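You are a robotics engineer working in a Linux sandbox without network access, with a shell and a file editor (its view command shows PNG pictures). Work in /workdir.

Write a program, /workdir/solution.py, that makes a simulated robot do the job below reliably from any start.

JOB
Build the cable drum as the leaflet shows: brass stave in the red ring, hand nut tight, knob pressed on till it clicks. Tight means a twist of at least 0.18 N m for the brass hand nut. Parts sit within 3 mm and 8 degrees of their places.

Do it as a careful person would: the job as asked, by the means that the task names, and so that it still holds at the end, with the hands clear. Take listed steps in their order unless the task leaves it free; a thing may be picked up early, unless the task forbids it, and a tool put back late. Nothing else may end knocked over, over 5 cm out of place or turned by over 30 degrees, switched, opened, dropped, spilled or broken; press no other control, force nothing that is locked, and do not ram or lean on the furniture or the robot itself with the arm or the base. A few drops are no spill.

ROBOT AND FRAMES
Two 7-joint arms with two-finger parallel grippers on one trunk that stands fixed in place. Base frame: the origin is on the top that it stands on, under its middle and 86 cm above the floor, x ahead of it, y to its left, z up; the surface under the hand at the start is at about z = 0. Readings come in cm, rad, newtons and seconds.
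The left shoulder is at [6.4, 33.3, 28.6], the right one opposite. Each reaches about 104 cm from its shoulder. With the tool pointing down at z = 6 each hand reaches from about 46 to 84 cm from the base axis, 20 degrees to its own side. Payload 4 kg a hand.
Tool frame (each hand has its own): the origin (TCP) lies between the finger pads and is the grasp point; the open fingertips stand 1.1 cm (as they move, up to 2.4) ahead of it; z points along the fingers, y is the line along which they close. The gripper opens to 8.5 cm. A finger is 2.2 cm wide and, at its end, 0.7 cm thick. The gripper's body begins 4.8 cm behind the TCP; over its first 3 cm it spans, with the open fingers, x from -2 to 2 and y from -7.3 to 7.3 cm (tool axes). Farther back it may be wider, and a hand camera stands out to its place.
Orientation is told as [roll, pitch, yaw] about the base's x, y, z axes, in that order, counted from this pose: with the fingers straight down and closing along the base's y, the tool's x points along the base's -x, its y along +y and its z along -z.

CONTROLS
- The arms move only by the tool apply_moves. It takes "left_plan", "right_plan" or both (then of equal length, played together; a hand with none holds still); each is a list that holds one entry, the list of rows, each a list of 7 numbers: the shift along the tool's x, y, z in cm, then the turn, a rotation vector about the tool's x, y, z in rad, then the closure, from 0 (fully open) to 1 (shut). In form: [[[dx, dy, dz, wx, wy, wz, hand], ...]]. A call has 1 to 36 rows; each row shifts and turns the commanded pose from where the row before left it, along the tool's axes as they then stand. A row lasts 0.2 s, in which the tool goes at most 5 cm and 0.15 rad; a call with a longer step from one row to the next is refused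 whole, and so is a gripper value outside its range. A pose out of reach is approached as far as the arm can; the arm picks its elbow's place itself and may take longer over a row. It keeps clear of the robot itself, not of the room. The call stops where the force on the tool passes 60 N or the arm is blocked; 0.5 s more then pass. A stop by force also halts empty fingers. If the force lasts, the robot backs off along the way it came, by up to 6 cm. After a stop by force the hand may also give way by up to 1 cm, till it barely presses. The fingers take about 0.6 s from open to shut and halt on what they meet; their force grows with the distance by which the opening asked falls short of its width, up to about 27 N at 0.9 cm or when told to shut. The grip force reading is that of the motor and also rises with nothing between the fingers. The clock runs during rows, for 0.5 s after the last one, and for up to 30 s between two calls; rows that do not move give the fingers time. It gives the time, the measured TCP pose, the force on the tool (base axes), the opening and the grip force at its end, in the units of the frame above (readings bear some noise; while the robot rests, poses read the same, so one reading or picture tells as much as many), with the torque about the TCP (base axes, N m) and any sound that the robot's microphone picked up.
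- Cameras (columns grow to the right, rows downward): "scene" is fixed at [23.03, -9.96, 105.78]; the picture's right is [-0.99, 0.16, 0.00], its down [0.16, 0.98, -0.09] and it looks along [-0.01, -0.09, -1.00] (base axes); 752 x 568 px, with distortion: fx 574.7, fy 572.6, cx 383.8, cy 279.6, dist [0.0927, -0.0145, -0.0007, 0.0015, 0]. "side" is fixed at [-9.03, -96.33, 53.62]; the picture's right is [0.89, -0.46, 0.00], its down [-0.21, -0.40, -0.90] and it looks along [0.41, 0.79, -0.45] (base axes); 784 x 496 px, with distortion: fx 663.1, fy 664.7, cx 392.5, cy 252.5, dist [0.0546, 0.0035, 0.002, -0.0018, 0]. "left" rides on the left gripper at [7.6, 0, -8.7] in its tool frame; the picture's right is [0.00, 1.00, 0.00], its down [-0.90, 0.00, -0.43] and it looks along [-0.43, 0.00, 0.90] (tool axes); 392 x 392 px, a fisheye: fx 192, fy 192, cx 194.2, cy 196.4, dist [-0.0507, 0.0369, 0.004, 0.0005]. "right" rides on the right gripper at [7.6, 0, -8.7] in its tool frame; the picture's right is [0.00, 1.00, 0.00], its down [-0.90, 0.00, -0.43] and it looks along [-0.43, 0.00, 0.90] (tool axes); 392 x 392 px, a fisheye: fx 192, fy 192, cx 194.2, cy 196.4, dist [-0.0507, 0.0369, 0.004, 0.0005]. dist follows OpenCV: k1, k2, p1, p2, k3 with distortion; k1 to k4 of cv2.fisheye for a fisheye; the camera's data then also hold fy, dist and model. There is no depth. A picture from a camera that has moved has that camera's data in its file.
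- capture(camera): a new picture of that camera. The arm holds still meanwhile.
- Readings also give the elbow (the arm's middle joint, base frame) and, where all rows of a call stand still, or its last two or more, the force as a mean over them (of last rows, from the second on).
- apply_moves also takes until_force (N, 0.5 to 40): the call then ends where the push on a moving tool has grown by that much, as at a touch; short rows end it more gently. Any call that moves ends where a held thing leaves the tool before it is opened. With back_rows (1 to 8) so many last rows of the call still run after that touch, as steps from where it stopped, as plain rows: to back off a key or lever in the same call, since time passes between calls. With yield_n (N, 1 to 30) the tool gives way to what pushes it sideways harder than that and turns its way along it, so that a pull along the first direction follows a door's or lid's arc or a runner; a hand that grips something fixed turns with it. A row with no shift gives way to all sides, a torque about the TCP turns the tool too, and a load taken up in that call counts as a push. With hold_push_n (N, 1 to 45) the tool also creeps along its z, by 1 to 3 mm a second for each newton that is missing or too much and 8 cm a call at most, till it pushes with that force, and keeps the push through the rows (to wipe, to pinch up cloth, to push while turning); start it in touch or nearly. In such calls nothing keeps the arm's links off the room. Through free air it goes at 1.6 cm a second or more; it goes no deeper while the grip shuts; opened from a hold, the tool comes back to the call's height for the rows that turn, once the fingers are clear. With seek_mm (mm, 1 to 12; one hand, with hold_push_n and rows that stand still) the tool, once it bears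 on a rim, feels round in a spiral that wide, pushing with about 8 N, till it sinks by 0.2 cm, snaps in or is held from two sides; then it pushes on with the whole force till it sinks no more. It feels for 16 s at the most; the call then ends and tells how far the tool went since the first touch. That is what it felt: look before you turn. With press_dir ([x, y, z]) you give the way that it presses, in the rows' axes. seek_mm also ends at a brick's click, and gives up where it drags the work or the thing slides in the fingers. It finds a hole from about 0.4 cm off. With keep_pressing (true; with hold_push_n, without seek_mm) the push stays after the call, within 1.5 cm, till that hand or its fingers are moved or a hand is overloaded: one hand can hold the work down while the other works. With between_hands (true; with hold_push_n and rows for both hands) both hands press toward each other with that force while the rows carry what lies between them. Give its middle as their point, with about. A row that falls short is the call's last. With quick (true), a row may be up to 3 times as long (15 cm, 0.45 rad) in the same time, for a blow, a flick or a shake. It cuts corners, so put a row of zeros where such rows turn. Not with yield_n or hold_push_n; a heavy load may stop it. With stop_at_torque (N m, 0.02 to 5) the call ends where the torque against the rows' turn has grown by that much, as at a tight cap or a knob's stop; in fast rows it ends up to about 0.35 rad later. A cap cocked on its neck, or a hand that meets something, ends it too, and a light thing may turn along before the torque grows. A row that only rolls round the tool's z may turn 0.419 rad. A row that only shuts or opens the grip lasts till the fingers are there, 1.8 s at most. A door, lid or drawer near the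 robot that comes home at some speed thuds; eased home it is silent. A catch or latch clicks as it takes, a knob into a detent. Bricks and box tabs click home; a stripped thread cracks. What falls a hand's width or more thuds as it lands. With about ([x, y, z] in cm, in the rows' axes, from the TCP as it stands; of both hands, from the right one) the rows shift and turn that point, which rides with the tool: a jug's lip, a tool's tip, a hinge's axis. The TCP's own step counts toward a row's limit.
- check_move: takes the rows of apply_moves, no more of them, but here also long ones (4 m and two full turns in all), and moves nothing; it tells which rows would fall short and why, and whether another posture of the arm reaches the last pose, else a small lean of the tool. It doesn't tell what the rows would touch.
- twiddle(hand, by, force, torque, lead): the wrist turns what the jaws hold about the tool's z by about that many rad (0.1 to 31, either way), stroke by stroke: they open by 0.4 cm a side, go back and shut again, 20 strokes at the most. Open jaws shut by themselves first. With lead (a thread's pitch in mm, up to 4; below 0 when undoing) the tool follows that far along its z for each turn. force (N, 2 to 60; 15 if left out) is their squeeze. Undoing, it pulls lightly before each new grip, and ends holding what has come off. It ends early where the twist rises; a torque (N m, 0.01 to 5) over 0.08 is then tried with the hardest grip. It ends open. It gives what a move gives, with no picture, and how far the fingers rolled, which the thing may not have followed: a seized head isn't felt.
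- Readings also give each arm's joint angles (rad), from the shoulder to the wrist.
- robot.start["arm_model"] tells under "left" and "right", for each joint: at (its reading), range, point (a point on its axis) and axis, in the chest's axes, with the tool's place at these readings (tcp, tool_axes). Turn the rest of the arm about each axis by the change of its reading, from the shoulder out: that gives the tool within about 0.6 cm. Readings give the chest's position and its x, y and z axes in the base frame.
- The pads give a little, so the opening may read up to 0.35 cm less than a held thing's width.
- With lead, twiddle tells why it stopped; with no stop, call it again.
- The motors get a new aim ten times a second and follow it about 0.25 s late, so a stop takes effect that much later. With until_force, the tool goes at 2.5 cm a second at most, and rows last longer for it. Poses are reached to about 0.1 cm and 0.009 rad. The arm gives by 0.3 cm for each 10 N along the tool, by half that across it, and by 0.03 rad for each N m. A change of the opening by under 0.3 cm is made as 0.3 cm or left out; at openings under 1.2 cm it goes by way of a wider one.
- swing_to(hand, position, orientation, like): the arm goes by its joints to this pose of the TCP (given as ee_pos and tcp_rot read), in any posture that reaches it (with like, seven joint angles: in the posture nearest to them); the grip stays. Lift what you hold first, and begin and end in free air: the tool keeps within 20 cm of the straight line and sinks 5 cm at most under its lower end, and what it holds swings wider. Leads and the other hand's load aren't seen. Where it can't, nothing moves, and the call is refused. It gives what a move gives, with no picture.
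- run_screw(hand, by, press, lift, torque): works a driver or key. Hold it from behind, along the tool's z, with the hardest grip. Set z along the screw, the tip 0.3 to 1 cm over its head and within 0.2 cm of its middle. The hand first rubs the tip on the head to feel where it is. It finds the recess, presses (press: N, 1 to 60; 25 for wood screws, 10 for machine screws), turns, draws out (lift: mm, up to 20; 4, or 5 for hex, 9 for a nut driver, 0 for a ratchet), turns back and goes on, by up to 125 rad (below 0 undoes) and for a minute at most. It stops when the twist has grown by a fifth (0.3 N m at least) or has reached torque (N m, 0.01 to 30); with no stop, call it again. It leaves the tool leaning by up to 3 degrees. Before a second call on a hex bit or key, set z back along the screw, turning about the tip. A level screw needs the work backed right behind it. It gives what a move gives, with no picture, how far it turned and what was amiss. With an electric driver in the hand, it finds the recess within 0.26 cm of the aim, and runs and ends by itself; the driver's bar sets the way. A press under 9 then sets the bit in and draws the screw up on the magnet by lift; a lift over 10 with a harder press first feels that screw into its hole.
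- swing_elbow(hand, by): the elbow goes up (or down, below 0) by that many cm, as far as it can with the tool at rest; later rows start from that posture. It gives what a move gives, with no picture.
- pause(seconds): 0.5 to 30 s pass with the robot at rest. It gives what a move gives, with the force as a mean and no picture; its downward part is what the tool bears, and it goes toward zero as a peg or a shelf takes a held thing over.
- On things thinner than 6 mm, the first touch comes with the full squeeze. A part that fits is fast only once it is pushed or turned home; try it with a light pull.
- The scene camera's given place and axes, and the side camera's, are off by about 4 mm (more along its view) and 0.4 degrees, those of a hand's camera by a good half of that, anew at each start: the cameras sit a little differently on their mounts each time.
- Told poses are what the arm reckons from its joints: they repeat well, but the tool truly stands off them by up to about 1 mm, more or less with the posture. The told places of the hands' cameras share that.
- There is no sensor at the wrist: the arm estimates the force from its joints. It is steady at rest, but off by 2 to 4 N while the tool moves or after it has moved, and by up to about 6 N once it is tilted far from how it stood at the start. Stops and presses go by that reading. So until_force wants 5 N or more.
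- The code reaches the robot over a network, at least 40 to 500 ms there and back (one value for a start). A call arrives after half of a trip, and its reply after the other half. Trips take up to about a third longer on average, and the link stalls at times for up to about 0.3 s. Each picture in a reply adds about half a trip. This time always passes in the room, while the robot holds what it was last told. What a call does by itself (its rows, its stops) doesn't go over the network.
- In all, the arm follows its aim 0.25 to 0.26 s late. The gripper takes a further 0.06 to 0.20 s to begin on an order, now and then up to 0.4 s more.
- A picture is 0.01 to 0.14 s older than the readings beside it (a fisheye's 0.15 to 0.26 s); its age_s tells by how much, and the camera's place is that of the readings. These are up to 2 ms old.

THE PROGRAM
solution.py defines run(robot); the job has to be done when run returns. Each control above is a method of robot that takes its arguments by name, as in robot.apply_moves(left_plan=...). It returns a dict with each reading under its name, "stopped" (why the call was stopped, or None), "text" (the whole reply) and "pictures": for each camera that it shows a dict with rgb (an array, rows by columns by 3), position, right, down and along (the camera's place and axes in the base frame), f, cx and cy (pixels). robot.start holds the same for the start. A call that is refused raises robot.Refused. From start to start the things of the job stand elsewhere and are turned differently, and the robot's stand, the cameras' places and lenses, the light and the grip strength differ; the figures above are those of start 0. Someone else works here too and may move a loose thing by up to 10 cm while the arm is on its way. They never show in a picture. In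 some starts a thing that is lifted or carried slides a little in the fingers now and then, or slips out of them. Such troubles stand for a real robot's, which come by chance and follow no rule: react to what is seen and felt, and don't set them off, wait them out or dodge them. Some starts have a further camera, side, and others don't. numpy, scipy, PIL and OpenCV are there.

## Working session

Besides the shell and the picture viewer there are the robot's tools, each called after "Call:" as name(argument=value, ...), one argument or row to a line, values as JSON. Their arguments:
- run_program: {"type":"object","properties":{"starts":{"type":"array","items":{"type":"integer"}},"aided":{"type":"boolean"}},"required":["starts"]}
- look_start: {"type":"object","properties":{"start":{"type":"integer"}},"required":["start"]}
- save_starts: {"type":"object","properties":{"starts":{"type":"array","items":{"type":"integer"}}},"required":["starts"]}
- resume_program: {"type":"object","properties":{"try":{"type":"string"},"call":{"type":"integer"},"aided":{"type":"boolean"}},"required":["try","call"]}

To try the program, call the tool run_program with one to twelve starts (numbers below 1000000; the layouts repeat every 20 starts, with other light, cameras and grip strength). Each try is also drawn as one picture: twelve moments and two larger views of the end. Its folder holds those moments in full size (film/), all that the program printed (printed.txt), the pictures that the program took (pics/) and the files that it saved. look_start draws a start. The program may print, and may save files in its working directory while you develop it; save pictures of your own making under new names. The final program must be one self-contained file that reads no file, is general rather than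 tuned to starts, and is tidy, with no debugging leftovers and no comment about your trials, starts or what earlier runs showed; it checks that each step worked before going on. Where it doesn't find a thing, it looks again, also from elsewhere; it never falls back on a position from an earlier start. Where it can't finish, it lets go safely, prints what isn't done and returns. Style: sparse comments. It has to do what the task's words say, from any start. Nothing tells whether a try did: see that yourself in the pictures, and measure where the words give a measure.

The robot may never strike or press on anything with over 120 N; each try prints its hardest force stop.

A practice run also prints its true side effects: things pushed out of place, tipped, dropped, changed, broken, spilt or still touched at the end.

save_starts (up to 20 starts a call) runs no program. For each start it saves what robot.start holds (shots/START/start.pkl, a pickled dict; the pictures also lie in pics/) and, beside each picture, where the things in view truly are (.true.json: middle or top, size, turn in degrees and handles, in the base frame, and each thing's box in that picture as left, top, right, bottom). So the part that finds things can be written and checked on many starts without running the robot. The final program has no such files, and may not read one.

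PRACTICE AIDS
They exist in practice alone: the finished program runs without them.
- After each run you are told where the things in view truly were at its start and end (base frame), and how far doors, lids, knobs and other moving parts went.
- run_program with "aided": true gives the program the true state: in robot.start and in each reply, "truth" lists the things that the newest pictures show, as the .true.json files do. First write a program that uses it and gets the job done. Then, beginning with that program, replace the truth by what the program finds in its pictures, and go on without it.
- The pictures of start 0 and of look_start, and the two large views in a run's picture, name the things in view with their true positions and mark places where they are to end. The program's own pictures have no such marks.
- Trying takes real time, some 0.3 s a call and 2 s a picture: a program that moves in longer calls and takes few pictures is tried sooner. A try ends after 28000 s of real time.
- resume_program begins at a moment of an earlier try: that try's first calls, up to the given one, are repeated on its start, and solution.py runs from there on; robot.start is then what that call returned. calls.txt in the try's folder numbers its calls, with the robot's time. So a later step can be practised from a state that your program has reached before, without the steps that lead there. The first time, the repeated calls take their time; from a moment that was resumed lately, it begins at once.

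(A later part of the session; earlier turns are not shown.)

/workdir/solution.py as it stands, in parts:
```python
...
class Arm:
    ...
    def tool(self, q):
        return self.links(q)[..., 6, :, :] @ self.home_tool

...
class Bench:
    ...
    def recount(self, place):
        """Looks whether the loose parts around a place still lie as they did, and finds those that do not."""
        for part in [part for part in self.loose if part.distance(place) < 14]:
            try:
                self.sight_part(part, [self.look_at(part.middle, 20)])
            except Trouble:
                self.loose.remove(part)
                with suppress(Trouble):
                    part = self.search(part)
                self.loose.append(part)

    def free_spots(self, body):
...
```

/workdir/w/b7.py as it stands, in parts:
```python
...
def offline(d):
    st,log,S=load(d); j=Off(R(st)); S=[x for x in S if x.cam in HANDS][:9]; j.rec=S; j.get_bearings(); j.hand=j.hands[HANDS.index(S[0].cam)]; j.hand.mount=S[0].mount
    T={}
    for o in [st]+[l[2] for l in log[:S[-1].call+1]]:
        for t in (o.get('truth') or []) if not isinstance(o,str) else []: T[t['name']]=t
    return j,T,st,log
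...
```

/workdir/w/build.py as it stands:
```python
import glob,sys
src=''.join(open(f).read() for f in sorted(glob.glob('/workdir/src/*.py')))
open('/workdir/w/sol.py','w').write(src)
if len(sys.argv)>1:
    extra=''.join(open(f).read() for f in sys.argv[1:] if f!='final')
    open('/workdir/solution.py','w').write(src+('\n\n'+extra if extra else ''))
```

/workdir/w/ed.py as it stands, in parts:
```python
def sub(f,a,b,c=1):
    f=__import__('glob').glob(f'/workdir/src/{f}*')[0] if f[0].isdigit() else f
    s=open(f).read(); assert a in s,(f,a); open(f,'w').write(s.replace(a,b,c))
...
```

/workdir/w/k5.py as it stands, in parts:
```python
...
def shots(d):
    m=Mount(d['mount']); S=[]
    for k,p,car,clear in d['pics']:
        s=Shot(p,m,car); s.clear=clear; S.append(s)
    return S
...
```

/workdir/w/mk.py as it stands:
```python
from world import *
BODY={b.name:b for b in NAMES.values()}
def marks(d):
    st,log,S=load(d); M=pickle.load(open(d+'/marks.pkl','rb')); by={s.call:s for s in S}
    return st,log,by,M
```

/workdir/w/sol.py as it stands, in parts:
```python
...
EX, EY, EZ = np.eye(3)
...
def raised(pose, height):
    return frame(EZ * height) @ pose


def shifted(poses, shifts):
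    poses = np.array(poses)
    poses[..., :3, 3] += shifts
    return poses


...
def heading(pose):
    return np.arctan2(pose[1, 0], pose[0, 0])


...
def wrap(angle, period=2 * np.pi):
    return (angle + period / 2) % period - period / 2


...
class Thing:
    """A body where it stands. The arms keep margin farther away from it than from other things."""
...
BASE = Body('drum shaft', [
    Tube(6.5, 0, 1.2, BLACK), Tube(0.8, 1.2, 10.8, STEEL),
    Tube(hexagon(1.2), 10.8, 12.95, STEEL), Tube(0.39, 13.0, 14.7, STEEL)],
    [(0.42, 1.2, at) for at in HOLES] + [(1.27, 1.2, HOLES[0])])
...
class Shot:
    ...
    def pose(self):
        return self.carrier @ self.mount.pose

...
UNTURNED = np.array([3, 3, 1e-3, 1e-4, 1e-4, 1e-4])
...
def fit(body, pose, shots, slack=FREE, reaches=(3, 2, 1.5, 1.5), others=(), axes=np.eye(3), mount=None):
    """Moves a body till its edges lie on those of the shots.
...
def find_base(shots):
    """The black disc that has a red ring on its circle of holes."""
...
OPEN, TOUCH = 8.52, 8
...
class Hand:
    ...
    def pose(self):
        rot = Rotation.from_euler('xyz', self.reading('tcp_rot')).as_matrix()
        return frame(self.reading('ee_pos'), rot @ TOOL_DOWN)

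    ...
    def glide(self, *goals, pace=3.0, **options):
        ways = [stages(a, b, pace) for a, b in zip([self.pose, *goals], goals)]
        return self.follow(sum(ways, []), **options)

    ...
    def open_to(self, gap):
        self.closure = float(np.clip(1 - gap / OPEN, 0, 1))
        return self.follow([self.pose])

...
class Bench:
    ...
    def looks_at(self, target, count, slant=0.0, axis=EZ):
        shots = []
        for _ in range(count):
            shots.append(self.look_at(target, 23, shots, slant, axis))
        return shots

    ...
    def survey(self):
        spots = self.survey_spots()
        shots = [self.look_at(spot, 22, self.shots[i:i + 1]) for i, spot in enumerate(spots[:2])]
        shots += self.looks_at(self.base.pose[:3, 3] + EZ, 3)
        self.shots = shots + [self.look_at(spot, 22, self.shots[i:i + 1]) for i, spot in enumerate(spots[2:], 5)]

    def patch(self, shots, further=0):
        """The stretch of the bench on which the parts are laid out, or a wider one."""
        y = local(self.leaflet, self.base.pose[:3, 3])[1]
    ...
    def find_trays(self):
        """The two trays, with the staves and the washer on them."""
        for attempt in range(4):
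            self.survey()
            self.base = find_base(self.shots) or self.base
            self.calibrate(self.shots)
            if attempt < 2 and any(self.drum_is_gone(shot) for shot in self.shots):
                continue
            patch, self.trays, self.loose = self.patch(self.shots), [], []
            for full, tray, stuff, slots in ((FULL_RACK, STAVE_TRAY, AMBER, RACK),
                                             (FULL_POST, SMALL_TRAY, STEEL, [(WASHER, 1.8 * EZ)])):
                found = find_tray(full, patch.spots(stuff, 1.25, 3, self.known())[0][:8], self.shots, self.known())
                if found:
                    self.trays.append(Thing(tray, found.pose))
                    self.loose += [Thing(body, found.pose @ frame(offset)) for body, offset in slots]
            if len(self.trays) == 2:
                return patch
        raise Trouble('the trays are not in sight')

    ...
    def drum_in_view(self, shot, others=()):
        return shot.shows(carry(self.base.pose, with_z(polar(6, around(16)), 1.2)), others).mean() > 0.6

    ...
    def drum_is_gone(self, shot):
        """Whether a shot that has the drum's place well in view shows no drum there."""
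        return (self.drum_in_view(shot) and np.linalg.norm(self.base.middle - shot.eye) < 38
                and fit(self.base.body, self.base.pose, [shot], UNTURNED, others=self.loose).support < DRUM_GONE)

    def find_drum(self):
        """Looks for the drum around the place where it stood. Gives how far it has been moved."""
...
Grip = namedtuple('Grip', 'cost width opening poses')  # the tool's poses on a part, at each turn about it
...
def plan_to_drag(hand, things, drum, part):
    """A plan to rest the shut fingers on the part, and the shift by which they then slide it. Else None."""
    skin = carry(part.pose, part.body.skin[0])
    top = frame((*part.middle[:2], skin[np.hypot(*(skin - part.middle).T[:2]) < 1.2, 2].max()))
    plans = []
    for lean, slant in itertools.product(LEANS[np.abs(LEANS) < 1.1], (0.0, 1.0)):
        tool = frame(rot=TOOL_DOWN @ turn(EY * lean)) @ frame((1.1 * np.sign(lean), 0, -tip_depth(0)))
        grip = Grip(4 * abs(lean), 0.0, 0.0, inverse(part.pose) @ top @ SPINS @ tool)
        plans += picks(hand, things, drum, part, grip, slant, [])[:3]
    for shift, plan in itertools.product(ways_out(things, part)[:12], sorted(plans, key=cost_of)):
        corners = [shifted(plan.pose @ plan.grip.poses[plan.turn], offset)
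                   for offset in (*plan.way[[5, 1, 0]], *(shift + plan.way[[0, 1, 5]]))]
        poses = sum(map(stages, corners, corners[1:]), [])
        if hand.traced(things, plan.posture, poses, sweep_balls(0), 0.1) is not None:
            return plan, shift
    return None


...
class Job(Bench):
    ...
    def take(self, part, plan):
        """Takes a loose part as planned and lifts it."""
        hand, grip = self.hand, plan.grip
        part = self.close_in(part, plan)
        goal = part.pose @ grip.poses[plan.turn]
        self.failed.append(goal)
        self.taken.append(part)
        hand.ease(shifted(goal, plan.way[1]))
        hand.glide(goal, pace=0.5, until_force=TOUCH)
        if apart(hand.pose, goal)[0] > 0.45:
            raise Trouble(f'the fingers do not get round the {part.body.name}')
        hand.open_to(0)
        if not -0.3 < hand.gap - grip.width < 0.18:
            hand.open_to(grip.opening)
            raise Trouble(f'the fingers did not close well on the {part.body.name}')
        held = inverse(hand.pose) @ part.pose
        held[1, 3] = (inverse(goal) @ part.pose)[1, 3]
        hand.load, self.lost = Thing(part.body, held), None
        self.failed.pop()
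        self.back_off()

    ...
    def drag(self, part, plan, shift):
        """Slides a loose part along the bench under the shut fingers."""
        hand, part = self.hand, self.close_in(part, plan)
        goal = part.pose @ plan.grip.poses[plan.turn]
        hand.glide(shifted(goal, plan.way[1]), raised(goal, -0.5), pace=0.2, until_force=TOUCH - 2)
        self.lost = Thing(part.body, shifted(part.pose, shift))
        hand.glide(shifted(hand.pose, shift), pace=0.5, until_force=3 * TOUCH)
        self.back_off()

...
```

```bash
cd /workdir && grep -H "MOVED flanged" runs/*/dev.txt | cut -c1-150 | head -40; grep -c . runs/*/dev.txt | wc -l
```

```text
runs/010_start0/dev.txt:[56] MOVED flanged drum shaft [32.2, -15.1, 7.4] -> [37.6, -16.3, 7.4] 0 tcp [ 16.62 -30.04  25.49]
runs/010_start9/dev.txt:[10] MOVED flanged drum shaft [34.0, 28.0, 7.4] -> [26.5, 33.9, 7.4] 0 tcp [38.06 26.29 18.87]
runs/012_start0/dev.txt:[410] MOVED flanged drum shaft [31.8, -16.1, 7.4] -> [31.2, -16.2, 7.4] 0 tcp [ 31.85 -16.75  16.52]
runs/012_start14/dev.txt:[528] MOVED flanged drum shaft [35.8, 24.5, 7.4] -> [35.3, 24.8, 7.4] 0 tcp [35.38 24.28 16.52]
runs/012_start18/dev.txt:[493] MOVED flanged drum shaft [34.0, 27.6, 7.4] -> [33.2, 28.0, 7.4] 0 tcp [33.49 27.47 16.66]
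runs/012_start3/dev.txt:[535] MOVED flanged drum shaft [36.0, 19.0, 7.4] -> [35.2, 19.5, 7.4] 0 tcp [35.35 18.78 16.5 ]
runs/013_start22/dev.txt:[473] MOVED flanged drum shaft [31.7, 28.4, 7.4] -> [31.2, 28.3, 7.4] 0 tcp [31.56 28.3  14.05]
runs/013_start22/dev.txt:[504] MOVED flanged drum shaft [30.9, 28.2, 7.4] -> [30.4, 28.2, 7.4] 0 tcp [30.75 28.04 13.78]
runs/021_start2/dev.txt:[13] MOVED flanged drum shaft [32.6, 28.6, 7.4] -> [37.5, 22.7, 7.4] 0 tcp [31.16 27.41 19.77]
runs/021_start2/dev.txt:[31] MOVED flanged drum shaft [37.5, 22.7, 7.4] -> [45.9, 24.7, 7.4] 0 tcp [29.63  6.49 14.06]
69
```

```bash
cd /workdir && cat src/50_arm.py
```

```text
# ---------------------------------------------------------------- arms

def tip_depth(gap):
    """How far the fingertips stand ahead of the TCP at this opening."""
    return np.sqrt(5.75 ** 2 - (gap / 2 - 0.57) ** 2) - 3.31


def block(x0, x1, y0, y1, z0, z1, radius, pitch):
    """Balls (x, y, z, radius) that fill a box."""
    lines = [np.linspace(a + 0.75 * radius, b - 0.75 * radius, max(2, int(np.ceil((b - a - 1.5 * radius) / pitch)) + 1))
             for a, b in ((x0, x1), (y0, y1), (z0, z1))]
    return np.array([(*centre, radius) for centre in itertools.product(*lines)])


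def strut(start, end, radius, offset):
    return np.array([(x, y, z, radius) for y, z in np.linspace(start, end, 5) for x in (-offset, offset)])


def finger(gap):
    tip, y = tip_depth(gap), gap / 2
    bend = (5.6 + 0.15 * gap, -6.8 - 0.25 * gap)
    return [block(-1.1, 1.1, y, y + 0.7, tip - 0.6, tip, 0.12, 0.7),
            block(-1.1, 1.1, y, y + 1.3, tip - 3.75, tip - 0.65, 0.2, 1.0),
            block(-1.4, 1.4, y, y + 2.7, tip - 5.6, tip - 3.9, 0.6, 1.9),
            strut((1.6, -8.0), (y + 0.8, tip - 4.5), 0.7, 1.3),
            strut((y + 2.2, tip - 4.9), bend, 0.9, 0.8), strut((3.1, -9.3), bend, 0.9, 0.8)]


PALM = block(-2, 2, -4.2, 4.2, -9.7, -4.8, 0.6, 1.3)
PALM = PALM[(np.abs(PALM[:, 0]) > 1.5) | (PALM[:, 2] > -5.5)]
WRIST = np.vstack([
    np.column_stack([polar(2.85, around(12)), np.full((12, 2), (-10.5, 1.0))]),
    block(-5.7, -3.3, -2, 2, -12.8, -8.1, 1.0, 1.7), block(4, 8.5, -4.7, 4.7, -20.5, -15.5, 2.2, 3.1),
    [(0, 0, -13.5, 4.0), (0, 0, -17.5, 4.4), (0, 0, -21.5, 4.6), (0, 0, -26, 5.0), (8.3, 0, -10.2, 2.2),
     (5.2, 0, -12, 1.6)]])


@lru_cache(maxsize=None)
def jaw_pieces(gap):
    one = finger(gap)
    return one + [piece * (1, -1, 1, 1) for piece in one] + [PALM]


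def hand_balls(gap, load=None):
    """The gripper at this opening and what it holds, in the tool frame."""
    balls = jaw_pieces(round(float(gap), 1)) + [WRIST]
    if load:
        points = np.vstack([cloud[::len(cloud) // 40 + 1] for cloud in (load.body.hull, load.body.skin[0])])
        points = carry(load.pose, points)
        balls = balls + [np.column_stack([points, np.zeros(len(points))])]
    return np.vstack(balls)


def placed(poses, balls):
    """The centres of the balls at each of the poses."""
    return balls[:, :3] @ np.swapaxes(poses[..., :3, :3], -1, -2) + poses[..., None, :3, 3]


def hand_clearance(things, poses, balls, limit=3.0, floor=0.0):
    return clearance(things, placed(poses, balls), balls[:, 3], limit, floor)


def sweep_balls(*gaps):
    """The gripper at these openings, with a margin that grows from the fingertips to the wrist."""
    balls = np.vstack([piece for gap in gaps for piece in jaw_pieces(round(gap, 1))[:-1]] + [PALM, WRIST])
    balls[:, 3] += np.clip(-0.08 * balls[:, 2], 0, 0.9)
    return balls


LIMB_SHARES = np.array([(1 - s, s, 0) for s in np.linspace(0.4, 1, 5)]
                       + [(0, 1 - s, s) for s in np.linspace(0.2, 1, 5)])
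LIMB_RADII = np.array([5.5, 5.5, 5.5, 6, 7, 6, 5.2, 5, 5.3, 6])


class Arm:
    """Kinematics of one arm. Its methods take stacks of postures."""

    def __init__(self, model, chest):
        self.axes = unit(np.array(model['axis']) @ chest[:3, :3].T)
        self.points = carry(chest, np.array(model['point']))
        self.home = np.array(model['at'])
        self.low, self.high = np.array(model['range']).T
        self.home_tool = chest @ frame(model['tcp'], turn(turn_vector(np.array(model['tool_axes']).T)))
        self.skews = np.cross(np.eye(3), self.axes[:, None])
        self.shoulder = self.points[1]
        self.signs = np.where(np.arange(7) % 2, 1, -np.sign(self.axes[0, 2]))

    def links(self, q):
        angle = (q - self.home)[..., None, None]
        rots = np.eye(3) + np.sin(angle) * self.skews + (1 - np.cos(angle)) * (self.skews @ self.skews)
        links = np.zeros(q.shape + (4, 4))
        links[..., :3, :3], links[..., 3, 3] = rots, 1
        links[..., :3, 3] = self.points - (rots @ self.points[..., None])[..., 0]
        for i in range(1, 7):
            links[..., i, :, :] = links[..., i - 1, :, :] @ links[..., i, :, :]
        return links

    def joints(self, links):
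        rots = links[..., :3, :3]
        return (rots @ self.points[..., None])[..., 0] + links[..., :3, 3], (rots @ self.axes[..., None])[..., 0]

    def tool(self, q):
        return self.links(q)[..., 6, :, :] @ self.home_tool

    def jacobian(self, q):
        links = self.links(q)
        tool = links[..., 6, :, :] @ self.home_tool
        points, axes = self.joints(links)
        linear = np.cross(axes, tool[..., None, :3, 3] - points) / 50
        return tool, np.swapaxes(np.concatenate([linear, axes], -1), -1, -2)

    def solve(self, goals, q, rounds=14):
        """Postures for the goals, reached from q by the least motion, and how far each falls short."""
        q = np.array(q, float)
        for _ in range(rounds):
            tool, jacobian = self.jacobian(q)
            error = np.hstack([(goals[:, :3, 3] - tool[:, :3, 3]) / 50,
                               turn_vector(goals[:, :3, :3] @ np.swapaxes(tool[:, :3, :3], 1, 2))])
            across = np.swapaxes(jacobian, 1, 2)
            step = (across @ np.linalg.solve(jacobian @ across + 1e-4 * np.eye(6), error[..., None]))[..., 0]
            q += step / np.maximum(1, np.abs(step).max(1, keepdims=True) / 0.6)
        return q, np.linalg.norm(error, axis=1) * 50

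    def postures(self, goals):
        """For each goal, postures with the elbow up and to either side. Those that miss it are NaN."""
        wrists = goals[:, :3, 3] - 31 * goals[:, :3, 2] - self.shoulder
        bearing = np.arctan2(wrists[:, 1], wrists[:, 0])
        seeds = np.array([(0.7 * side, 0.6, 0.8 * side, 1.9, -0.8 * side, 0.7, 0) for side in (0, -1, 1)])
        seeds = seeds * self.signs + np.eye(7)[0] * bearing[:, None, None] * self.axes[0, 2]
        goals = np.repeat(goals, seeds.shape[1], 0)
        q = seeds.reshape(-1, 7)
        across = np.swapaxes(self.tool(q)[:, :3, :3], 1, 2) @ goals[:, :3, :3]
        roll = np.arctan2(across[:, 1, 0] - across[:, 0, 1], across[:, 0, 0] + across[:, 1, 1])
        q[:, 6] += roll * np.sign(self.axes[6] @ self.home_tool[:3, 2])
        q, miss = self.solve(goals, q)
        q = wrap(q)
        q[(miss > 0.02) | (self.room_to_turn(q) < 0.06)] = np.nan
        return q.reshape(seeds.shape)

    def trace(self, q, poses):
        """The postures that the controller passes when it leads the tool from q through the poses."""
        path = [q]
        for pose in poses:
            q, miss = self.solve(pose[None], path[-1][None], 3)
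            if miss[0] > 0.1 or np.abs(q[0] - path[-1]).max() > 0.5:
                return None
            path.append(q[0])
        path = np.array(path)
        return path if self.room_to_turn(path[1:]).min() > 0.04 else None

    def limbs(self, q):
        """Centres of balls along the upper arm and forearm."""
        points = self.joints(self.links(q))[0]
        return LIMB_SHARES @ points[..., 1::2, :]

    def clearance(self, things, q, balls, limit=3.0):
        centres = np.concatenate([placed(self.tool(q), balls), self.limbs(q)], -2)
        return clearance(things, centres, np.r_[balls[:, 3], LIMB_RADII], limit)

    def room_to_turn(self, q):
        return np.minimum(q - self.low, self.high - q).min(-1)

    def strain(self, q):
        """A cost that grows near the joints' limits and near postures in which the tool loses a direction."""
        agility = np.linalg.svd(self.jacobian(q)[1], compute_uv=False)[..., -1]
        return 6 * np.maximum(0.3 - self.room_to_turn(q), 0) + 15 * np.maximum(0.15 - agility, 0)

    def route(self, things, start, goal, balls):
        """Postures between which the joints can swing straight, from start to goal, clear of the things."""
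        ends = self.clearance(things, np.array([start, goal]), balls)

        def free(q):
            left = np.abs(q[:, None] - (start, goal)).max(2)
            return self.clearance(things, q, balls) > np.minimum((ends - 0.3 + 4 * left).min(1), 1.8)

        def open_leg(a, b):
            q = np.linspace(a, b, int(np.abs(b - a).max() / 0.025) + 3)
            tcp = self.tool(q)[:, :3, 3]
            bow = np.linalg.norm(tcp - np.linspace(tcp[0], tcp[-1], len(q)), axis=1).max()
            dip = min(tcp[0, 2], tcp[-1, 2]) - tcp[:, 2].min()
            return bow < 15 and dip < 3.5 and free(q[::4]).all() and free(q).all()

        if open_leg(start, goal):
            return [goal]
        random = np.random.default_rng(0)
        for spread in (0.0, 0.25, 0.5):
            shares = np.clip(random.uniform(-0.2, 1.2, (150, 1)), 0, 1)
            vias = start + (goal - start) * shares + random.normal(0, spread, (150, 7))
            lifted = self.tool(vias)
            lifted[:, :3, 3] += random.uniform(0, 1, (150, 1)) * (random.normal(0, 5, (150, 3)) + 20 * EZ)
            vias = self.solve(lifted, vias, 6)[0]
            nodes = np.vstack([start, goal, vias[(self.room_to_turn(vias) > 0.1) & free(vias)]])
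            steps = np.abs(nodes[:, None] - nodes)
            costs, checked = steps.max(2) + 0.2 * steps.sum(2) + 0.3, set()
            for _ in range(150):
                before = dijkstra(costs, indices=0, return_predecessors=True)[1]
                if before[1] < 0:
                    break
                path = [1]
                while path[0]:
                    path.insert(0, before[path[0]])
                for leg in zip(path, path[1:]):
                    if leg not in checked and not open_leg(*nodes[list(leg)]):
                        costs[leg] = 0
                        break
                    checked.add(leg)
                else:
                    return list(nodes[path[1:]])
        raise Unreachable('no clear way for the arm')
```

```bash
cd /workdir && cat w/ed.py w/c3.py && sed -n 1,200p src/10_geom.py | grep -n "class \|^def " | head -60; cat runs/021_start2/printed.txt | tail -12
```

```text
def sub(f,a,b,c=1):
    f=__import__('glob').glob(f'/workdir/src/{f}*')[0] if f[0].isdigit() else f
    s=open(f).read(); assert a in s,(f,a); open(f,'w').write(s.replace(a,b,c))
def cut(f,a,b,new):
    f=__import__('glob').glob(f'/workdir/src/{f}*')[0] if f[0].isdigit() else f
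    s=open(f).read(); i=s.index(a); j=s.index(b,i) if b else len(s); open(f,'w').write(s[:i]+new+s[j:])
from b11 import *
def grips(cid):
    o,j,S=world(f'cases/{cid}.pkl'); body=BODIES[o['name']]; t=o['true']; c=np.array(t['centre']); t0=time.time()
    sh=best_views(S,c,TELLTALES[body][1],j.known()); part,w=recognise(body,Thing(body,o['old']).middle,sh,j.known())
    j.loose.insert(0,part); things=j.around_part(part)
    r=plan_to_drag(j.hand,things,j.base,part)
    print(cid,part.middle,np.degrees(tilt(part.pose)),w,c,np.array(ways_out(things,part)[:4]).tolist(),'%.0fs'%(time.time()-t0))
    if r:
        p,s=r; tool=p.pose@p.grip.poses[p.turn]; print('  shift',s,'tool z',tool[:3,2],'tcp',tool[:3,3],'low',(placed(tool,hand_balls(0))-hand_balls(0)[:,3:]*EZ)[np.argsort(placed(tool,hand_balls(0))[:,2])[:2]],'cost',p.cost)
        moved=Thing(body,shifted(part.pose,s)); j.loose[0]=moved
        print('  then',bool(plan_to_move(j.hand,j.around_part(moved),j.base,moved,j.free_spots(body),[])),'%.0fs'%(time.time()-t0))
if __name__=='__main__':
    with Pool(2) as p: p.map(grips,sys.argv[1:],1)
21:class Trouble(Exception):
25:class Unreachable(Trouble):
29:class Impasse(Trouble):
35:def unit(v):
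39:def turn(vector):
43:def turn_vector(rot):
47:def frame(pos=(0, 0, 0), rot=np.eye(3)):
53:def spin(angle):
57:def raised(pose, height):
61:def shifted(poses, shifts):
67:def inverse(pose):
71:def carry(pose, points):
75:def local(pose, points):
79:def heading(pose):
83:def tilt(pose):
87:def wrap(angle, period=2 * np.pi):
91:def polar(radius, angle):
95:def around(count, first=0.0):
99:def swing(a, b):
107:def between(a, b, share):
112:def apart(a, b):
118:class Outline:
167:def with_z(xy, z):
171:def rim(outline, z, at=(0, 0)):
175:class Tube:
solution.py:2402: RuntimeWarning: invalid value encountered in arccos
  print(body.name,'angle',angle,'lean %.0f'%np.degrees(np.arccos(-tool[2,2])),'asked',planned[1][:2].round(1),'went',(new.middle-part.middle)[:2].round(1),'F',F); part=new
silver stave angle 0 lean nan asked [-2.6  6.5] went [-0.  -0.1] F [[-0.7, 1.6, -0.4], [-0.1, -0.3, -0.9]]
the silver stave is not where it was
silver stave angle 0.8 lean 45 asked [2.7 6.5] went [-0.  0.] F [[0.7, 1.7, -0.7], [1.9, 0.9, -3.0]]
recount 44 s []
6 notes; 
calls 150 sim 410.0 real 1201 robot 1075
```

```bash
cd /workdir && export OMP_NUM_THREADS=1 && python3 - <<'E'
import sys; sys.path.insert(0,'w')
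from ed import *
sub('70',"""        shots += self.looks_at(self.base.pose[:3, 3] + EZ, 3)
        self.shots = shots +""","""        shots += self.looks_at(self.base.pose[:3, 3] + EZ, 3)
        self.base = find_base(shots[2:]) or self.base
        if self.drum_is_gone(shots[-1]):
            self.find_drum()
        self.shots = shots +""")
sub('70',"""for shot in self.shots):
                continue
""","""for shot in self.shots):
                self.find_drum()
                continue
""")
sub('90',"""        hand.glide(shifted(goal, plan.way[1]), raised(goal, -0.5), pace=0.2, until_force=TOUCH - 2)
        self.lost = Thing(part.body, shifted(part.pose, shift))
        hand.glide(shifted(hand.pose, shift), pace=0.5, until_force=3 * TOUCH)
""","""        hand.open_to(0)
        hand.glide(shifted(goal, plan.way[1]), raised(goal, -0.5), pace=0.2, until_force=TOUCH - 2)
        self.lost, pressing = Thing(part.body, shifted(part.pose, shift)), raised(hand.pose, -0.25)
        hand.glide(pressing, shifted(pressing, shift), pace=0.5, until_force=3 * TOUCH)
""")
sub('80',"grip = Grip(4 * abs(lean), 0.0, 0.0, inverse","grip = Grip(4 * abs(lean), 0.0, 2.0, inverse")
E
python3 w/build.py && timeout 550 python3 w/c3.py 016_80:247 016_97:198; sed -n 1,60p w/b12.py
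```

```text
016_80:247 [36.59 -6.06  0.69] 89.99999683693298 0.2970964210160063 [36.6 -6.   0.7] [[6.405890596497182, -2.822156208594589, 0.0], [5.4571873925003125, -4.383960054920168, 0.0], [3.118392795714464, -2.5051200313829534, 0.0], [3.660508912284104, -1.6126606906254792, 0.0]] 4s
  shift [ 6.41 -2.82  0.  ] tool z [-0.  0. -1.] tcp [36.59 -6.06  3.81] low [[36.95 -5.47  1.36]
 [36.16 -5.14  1.36]] cost 0.47763969894567215
  then True 11s
016_97:198 [51.27  6.65  0.7 ] 90.0000040424212 0.31608240575155866 [51.3  6.6  0.7] [[-5.701957964110989, 4.06050186251789, 0.0], [-4.45673324325555, 5.397918932186817, 0.0], [-6.558603672643327, 2.446368301214977, 0.0], [-2.907789516972168, 6.367476747110017, 0.0]] 2s
  shift [-2.91  6.37  0.  ] tool z [ 0.43 -0.75 -0.5 ] tcp [50.5   7.98  3.55] low [[51.33  6.72  1.4 ]
 [51.78  6.98  1.4 ]] cost 7.832494497083442
  then True 13s
"""b12.py RUN... : the stock-taking on recorded surveys, against the truth"""
from b7 import *
def stock(d):
    try: j,T,st,log=offline(d); patch=j.find_trays()
    except Exception as e: print(d,'FAIL',repr(e)); return
    if 'flanged drum shaft' not in T: return
    out=[]
    for body in (FLANGE,CRANK,COLLAR,BEARING,NUT,SPROCKET,KNOB,SLEEVE):
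        t=[t for n,t in T.items() if NAMES.get(n) is body]
        f,w=find_part(body,patch,j.known())
        if w>PLAUSIBLE: j.loose.append(f)
        if not t: continue
        t=t[0]; e=np.linalg.norm(f.middle-t['centre']); tl=np.degrees(tilt(f.pose)); tt=t['tilt']
        if body in TWO_ENDED: tl,tt=min(tl,180-tl),min(tt,180-tt)
        if e>.3 or abs(tl-tt)>5 or w<.26: out.append(f'{body.name} w{w:.2f} e{e:.2f} t{tl:.0f}/{tt}')
    print(d[5:],out,flush=True)
if __name__=='__main__':
    with Pool(2) as p: p.map(stock,sorted(sum([glob.glob(f'runs/{r}_start*') for r in sys.argv[1:]],[])),1)
```

```bash
cd /workdir && cat w/b7.py | head -40
```

```text
# candidates of the stock-taking on recorded surveys, with their features
from mk import *
import sol
from multiprocessing import Pool
class R:
    Refused=Exception
    def __init__(s,st): s.start=st
class Off(Job):
    def park(s,h): pass
    def survey(s): s.shots=s.rec
def offline(d):
    st,log,S=load(d); j=Off(R(st)); S=[x for x in S if x.cam in HANDS][:9]; j.rec=S; j.get_bearings(); j.hand=j.hands[HANDS.index(S[0].cam)]; j.hand.mount=S[0].mount
    T={}
    for o in [st]+[l[2] for l in log[:S[-1].call+1]]:
        for t in (o.get('truth') or []) if not isinstance(o,str) else []: T[t['name']]=t
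    return j,T,st,log
def feats(f,shots,others):
    masked=[t for t in others if t.body not in (SMALL_TRAY,STAVE_TRAY)]; pts=carry(f.pose,f.body.skin[0])
    return dict(sup=f.support,lines=max(slide(f.body,f.pose,shots,np.zeros((1,3)),others)[1],0),col=colouring(f,shots,others),gap=float(clearance(others,pts,np.zeros(len(pts)))),n=0,bare=bare_around(f,shots,masked),views=len(shots))
def one(d):
    out=[]
    try:
        j,T,st,log=offline(d); b0=j.base.middle; patch=j.find_trays()
    except Exception as e: print(d,'FAIL',repr(e)); return out
    if 'flanged drum shaft' not in T: T={t['name']:t for t in truth(int(d.split('start')[1]))}
    print(d[5:],'base',(b0-T['flanged drum shaft']['centre']).round(1),(j.base.middle-T['flanged drum shaft']['centre']).round(2),'leaf',local(j.leaflet,j.base.middle)[:2].round(),'%.0f'%np.degrees(heading(j.leaflet)),flush=True) if 'v' in sys.argv else 0
    for body in (FLANGE,CRANK,COLLAR,BEARING,NUT,SPROCKET,KNOB,SLEEVE,SILVER_STAVE,WASHER):
        t=[t for n,t in T.items() if NAMES.get(n) is body]
        if not t: continue
        t=t[0] if body not in(SILVER_STAVE,WASHER) else dict(centre=(0,0,99),tilt=0); others=j.known(); masked=[x for x in others if x.body not in (SMALL_TRAY,STAVE_TRAY)]
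        sp,sc=patch.spots(*TELLTALES[body],masked); C=[]
        for k,(p,c) in enumerate(zip(sp[:7],sc)):
            sh=best_views(patch.shots,p,TELLTALES[body][1],others)
            if not sh or c/max(sc[0],.02)<.25: continue
            f,w=recognise(body,p,sh,others); e=np.linalg.norm(f.middle-t['centre']); tl=np.degrees(tilt(f.pose)); tt=t['tilt']
            if body in TWO_ENDED: tl,tt=min(tl,180-tl),min(tt,180-tt)
            C.append((f,w,e)); out.append(dict(d=d,name=body.name,k=k,sc=c,share=c/max(sc[0],.02),w=w,e=e,tl=tl,tt=tt,at=f.middle,**feats(f,sh,others)))
        good=[c for c in C if c[2]<1]
        if good: j.loose.append(max(good,key=lambda c:c[1])[0])
        elif t['centre'][2]<50: print(d,body.name,'no true candidate',t['centre'],t['tilt'],flush=True)
```

```bash
cd /workdir && export OMP_NUM_THREADS=1 && cat > w/b13.py <<'E'
"""mid-survey drum check on recorded surveys"""
from b7 import *
def one(d):
    try: j,T,st,log=offline(d)
    except Exception as e: print(d,'FAIL',repr(e)); return
    if 'flanged drum shaft' not in T: return
    t=T['flanged drum shaft']; b0=j.base; j.base=find_base(j.rec[2:5]) or j.base
    e=(j.base.middle-t['centre'])[:2].round(1); y=wrap(np.degrees(heading(j.base.pose))-t['yaw'],360)
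    s=fit(BASE,j.base.pose,[j.rec[4]],UNTURNED).support
    print(d[5:],(b0.middle-t['centre'])[:2].round(1),e,'%.1f'%y,'gone' if j.drum_is_gone(j.rec[4]) else '',j.drum_in_view(j.rec[4]),'%.2f'%s,flush=True)
if __name__=='__main__':
    with Pool(2) as p: p.map(one,sorted(sum([glob.glob(f'runs/{r}_start*') for r in sys.argv[1:]],[])),1)
E
timeout 570 python3 w/b13.py 021 016 012 2>&1 | tail -40
```

```text
runs/012_start0 FAIL FileNotFoundError(2, 'No such file or directory')
runs/012_start12 FAIL FileNotFoundError(2, 'No such file or directory')
runs/012_start13 FAIL FileNotFoundError(2, 'No such file or directory')
runs/012_start14 FAIL FileNotFoundError(2, 'No such file or directory')
runs/012_start15 FAIL FileNotFoundError(2, 'No such file or directory')
012_start16 [-0.2 -0.5] [-0.2 -0.2] -0.3 gone True 0.16
runs/012_start10 FAIL FileNotFoundError(2, 'No such file or directory')
runs/012_start17 FAIL FileNotFoundError(2, 'No such file or directory')
runs/012_start18 FAIL FileNotFoundError(2, 'No such file or directory')
runs/012_start19 FAIL FileNotFoundError(2, 'No such file or directory')
runs/012_start3 FAIL FileNotFoundError(2, 'No such file or directory')
012_start7 [-0.1  0.3] [0.  0.1] 0.5  True 0.63
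016_start85 [0.2 0.2] [0.1 0.1] 1.2  True 0.47
016_start80 [ 0.2 -0.3] [-0. -0.] -0.1  True 0.63
016_start87 [-0.5 -0.1] [-0.  0.] 1.3  True 0.34
016_start91 [ 0.  -0.1] [ 0.1 -0. ] 0.9  True 0.53
016_start92 [-0.2 -0.1] [-0.1 -0.1] 0.0  True 0.73
016_start93 [-0.4  0.2] [ 0. -0.] -0.4  True 0.45
016_start94 [-0.4 -0.3] [-0.  -0.2] 0.5  True 0.71
016_start95 [-0.5  0.3] [-0.1 -0. ] 2.0  True 0.59
016_start98 [-0.1 -0.2] [-0.1  0. ] 0.3  True 0.60
016_start97 [-0.3 -0.2] [0.  0.1] 1.2  True 0.59
016_start99 [-0.2 -0.1] [ 0.  -0.1] -0.7  True 0.70
021_start0 [-0.3 -0.2] [0.1 0.1] -1.4  True 0.50
021_start13 [ 0.2 -0.6] [ 0.2 -0.6] 1.7 gone True 0.34
021_start16 [-0.2 -0.5] [ 0.4 -0.1] 0.5  True 0.69
021_start19 [-0.2 -0.4] [0.4 0.3] 0.1 gone True 0.16
021_start2 [-4.7  5.2] [0.  0.1] -0.1  True 0.70
021_start4 [ 0.  -0.1] [ 0. -0.] -0.3  True 0.60
021_start7 [-0.1  0.3] [-0.   0.1] 0.7  True 0.62
021_start9 [-0.4  0.1] [-0.2  0.3] -0.2 gone True 0.20
```

```bash
cd /workdir && export OMP_NUM_THREADS=1 && python3 - <<'E'
import sys; sys.path.insert(0,'w')
from ed import *
sub('70',"""        if self.drum_is_gone(shots[-1]):
            self.find_drum()
        self.shots = shots +""","""        self.shots = shots +""")
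sub('70',"""                self.find_drum()
                continue
""","""                with suppress(Trouble):
                    self.find_drum()
                continue
""")
sub('w/x3.py',"np.arccos(-tool[2,2])","np.arccos(min(-tool[2,2],1))")
E
python3 w/build.py w/dev.py w/x3.py && python3 -c "import ast;ast.parse(open('solution.py').read())"
```

```text
(no output)
```

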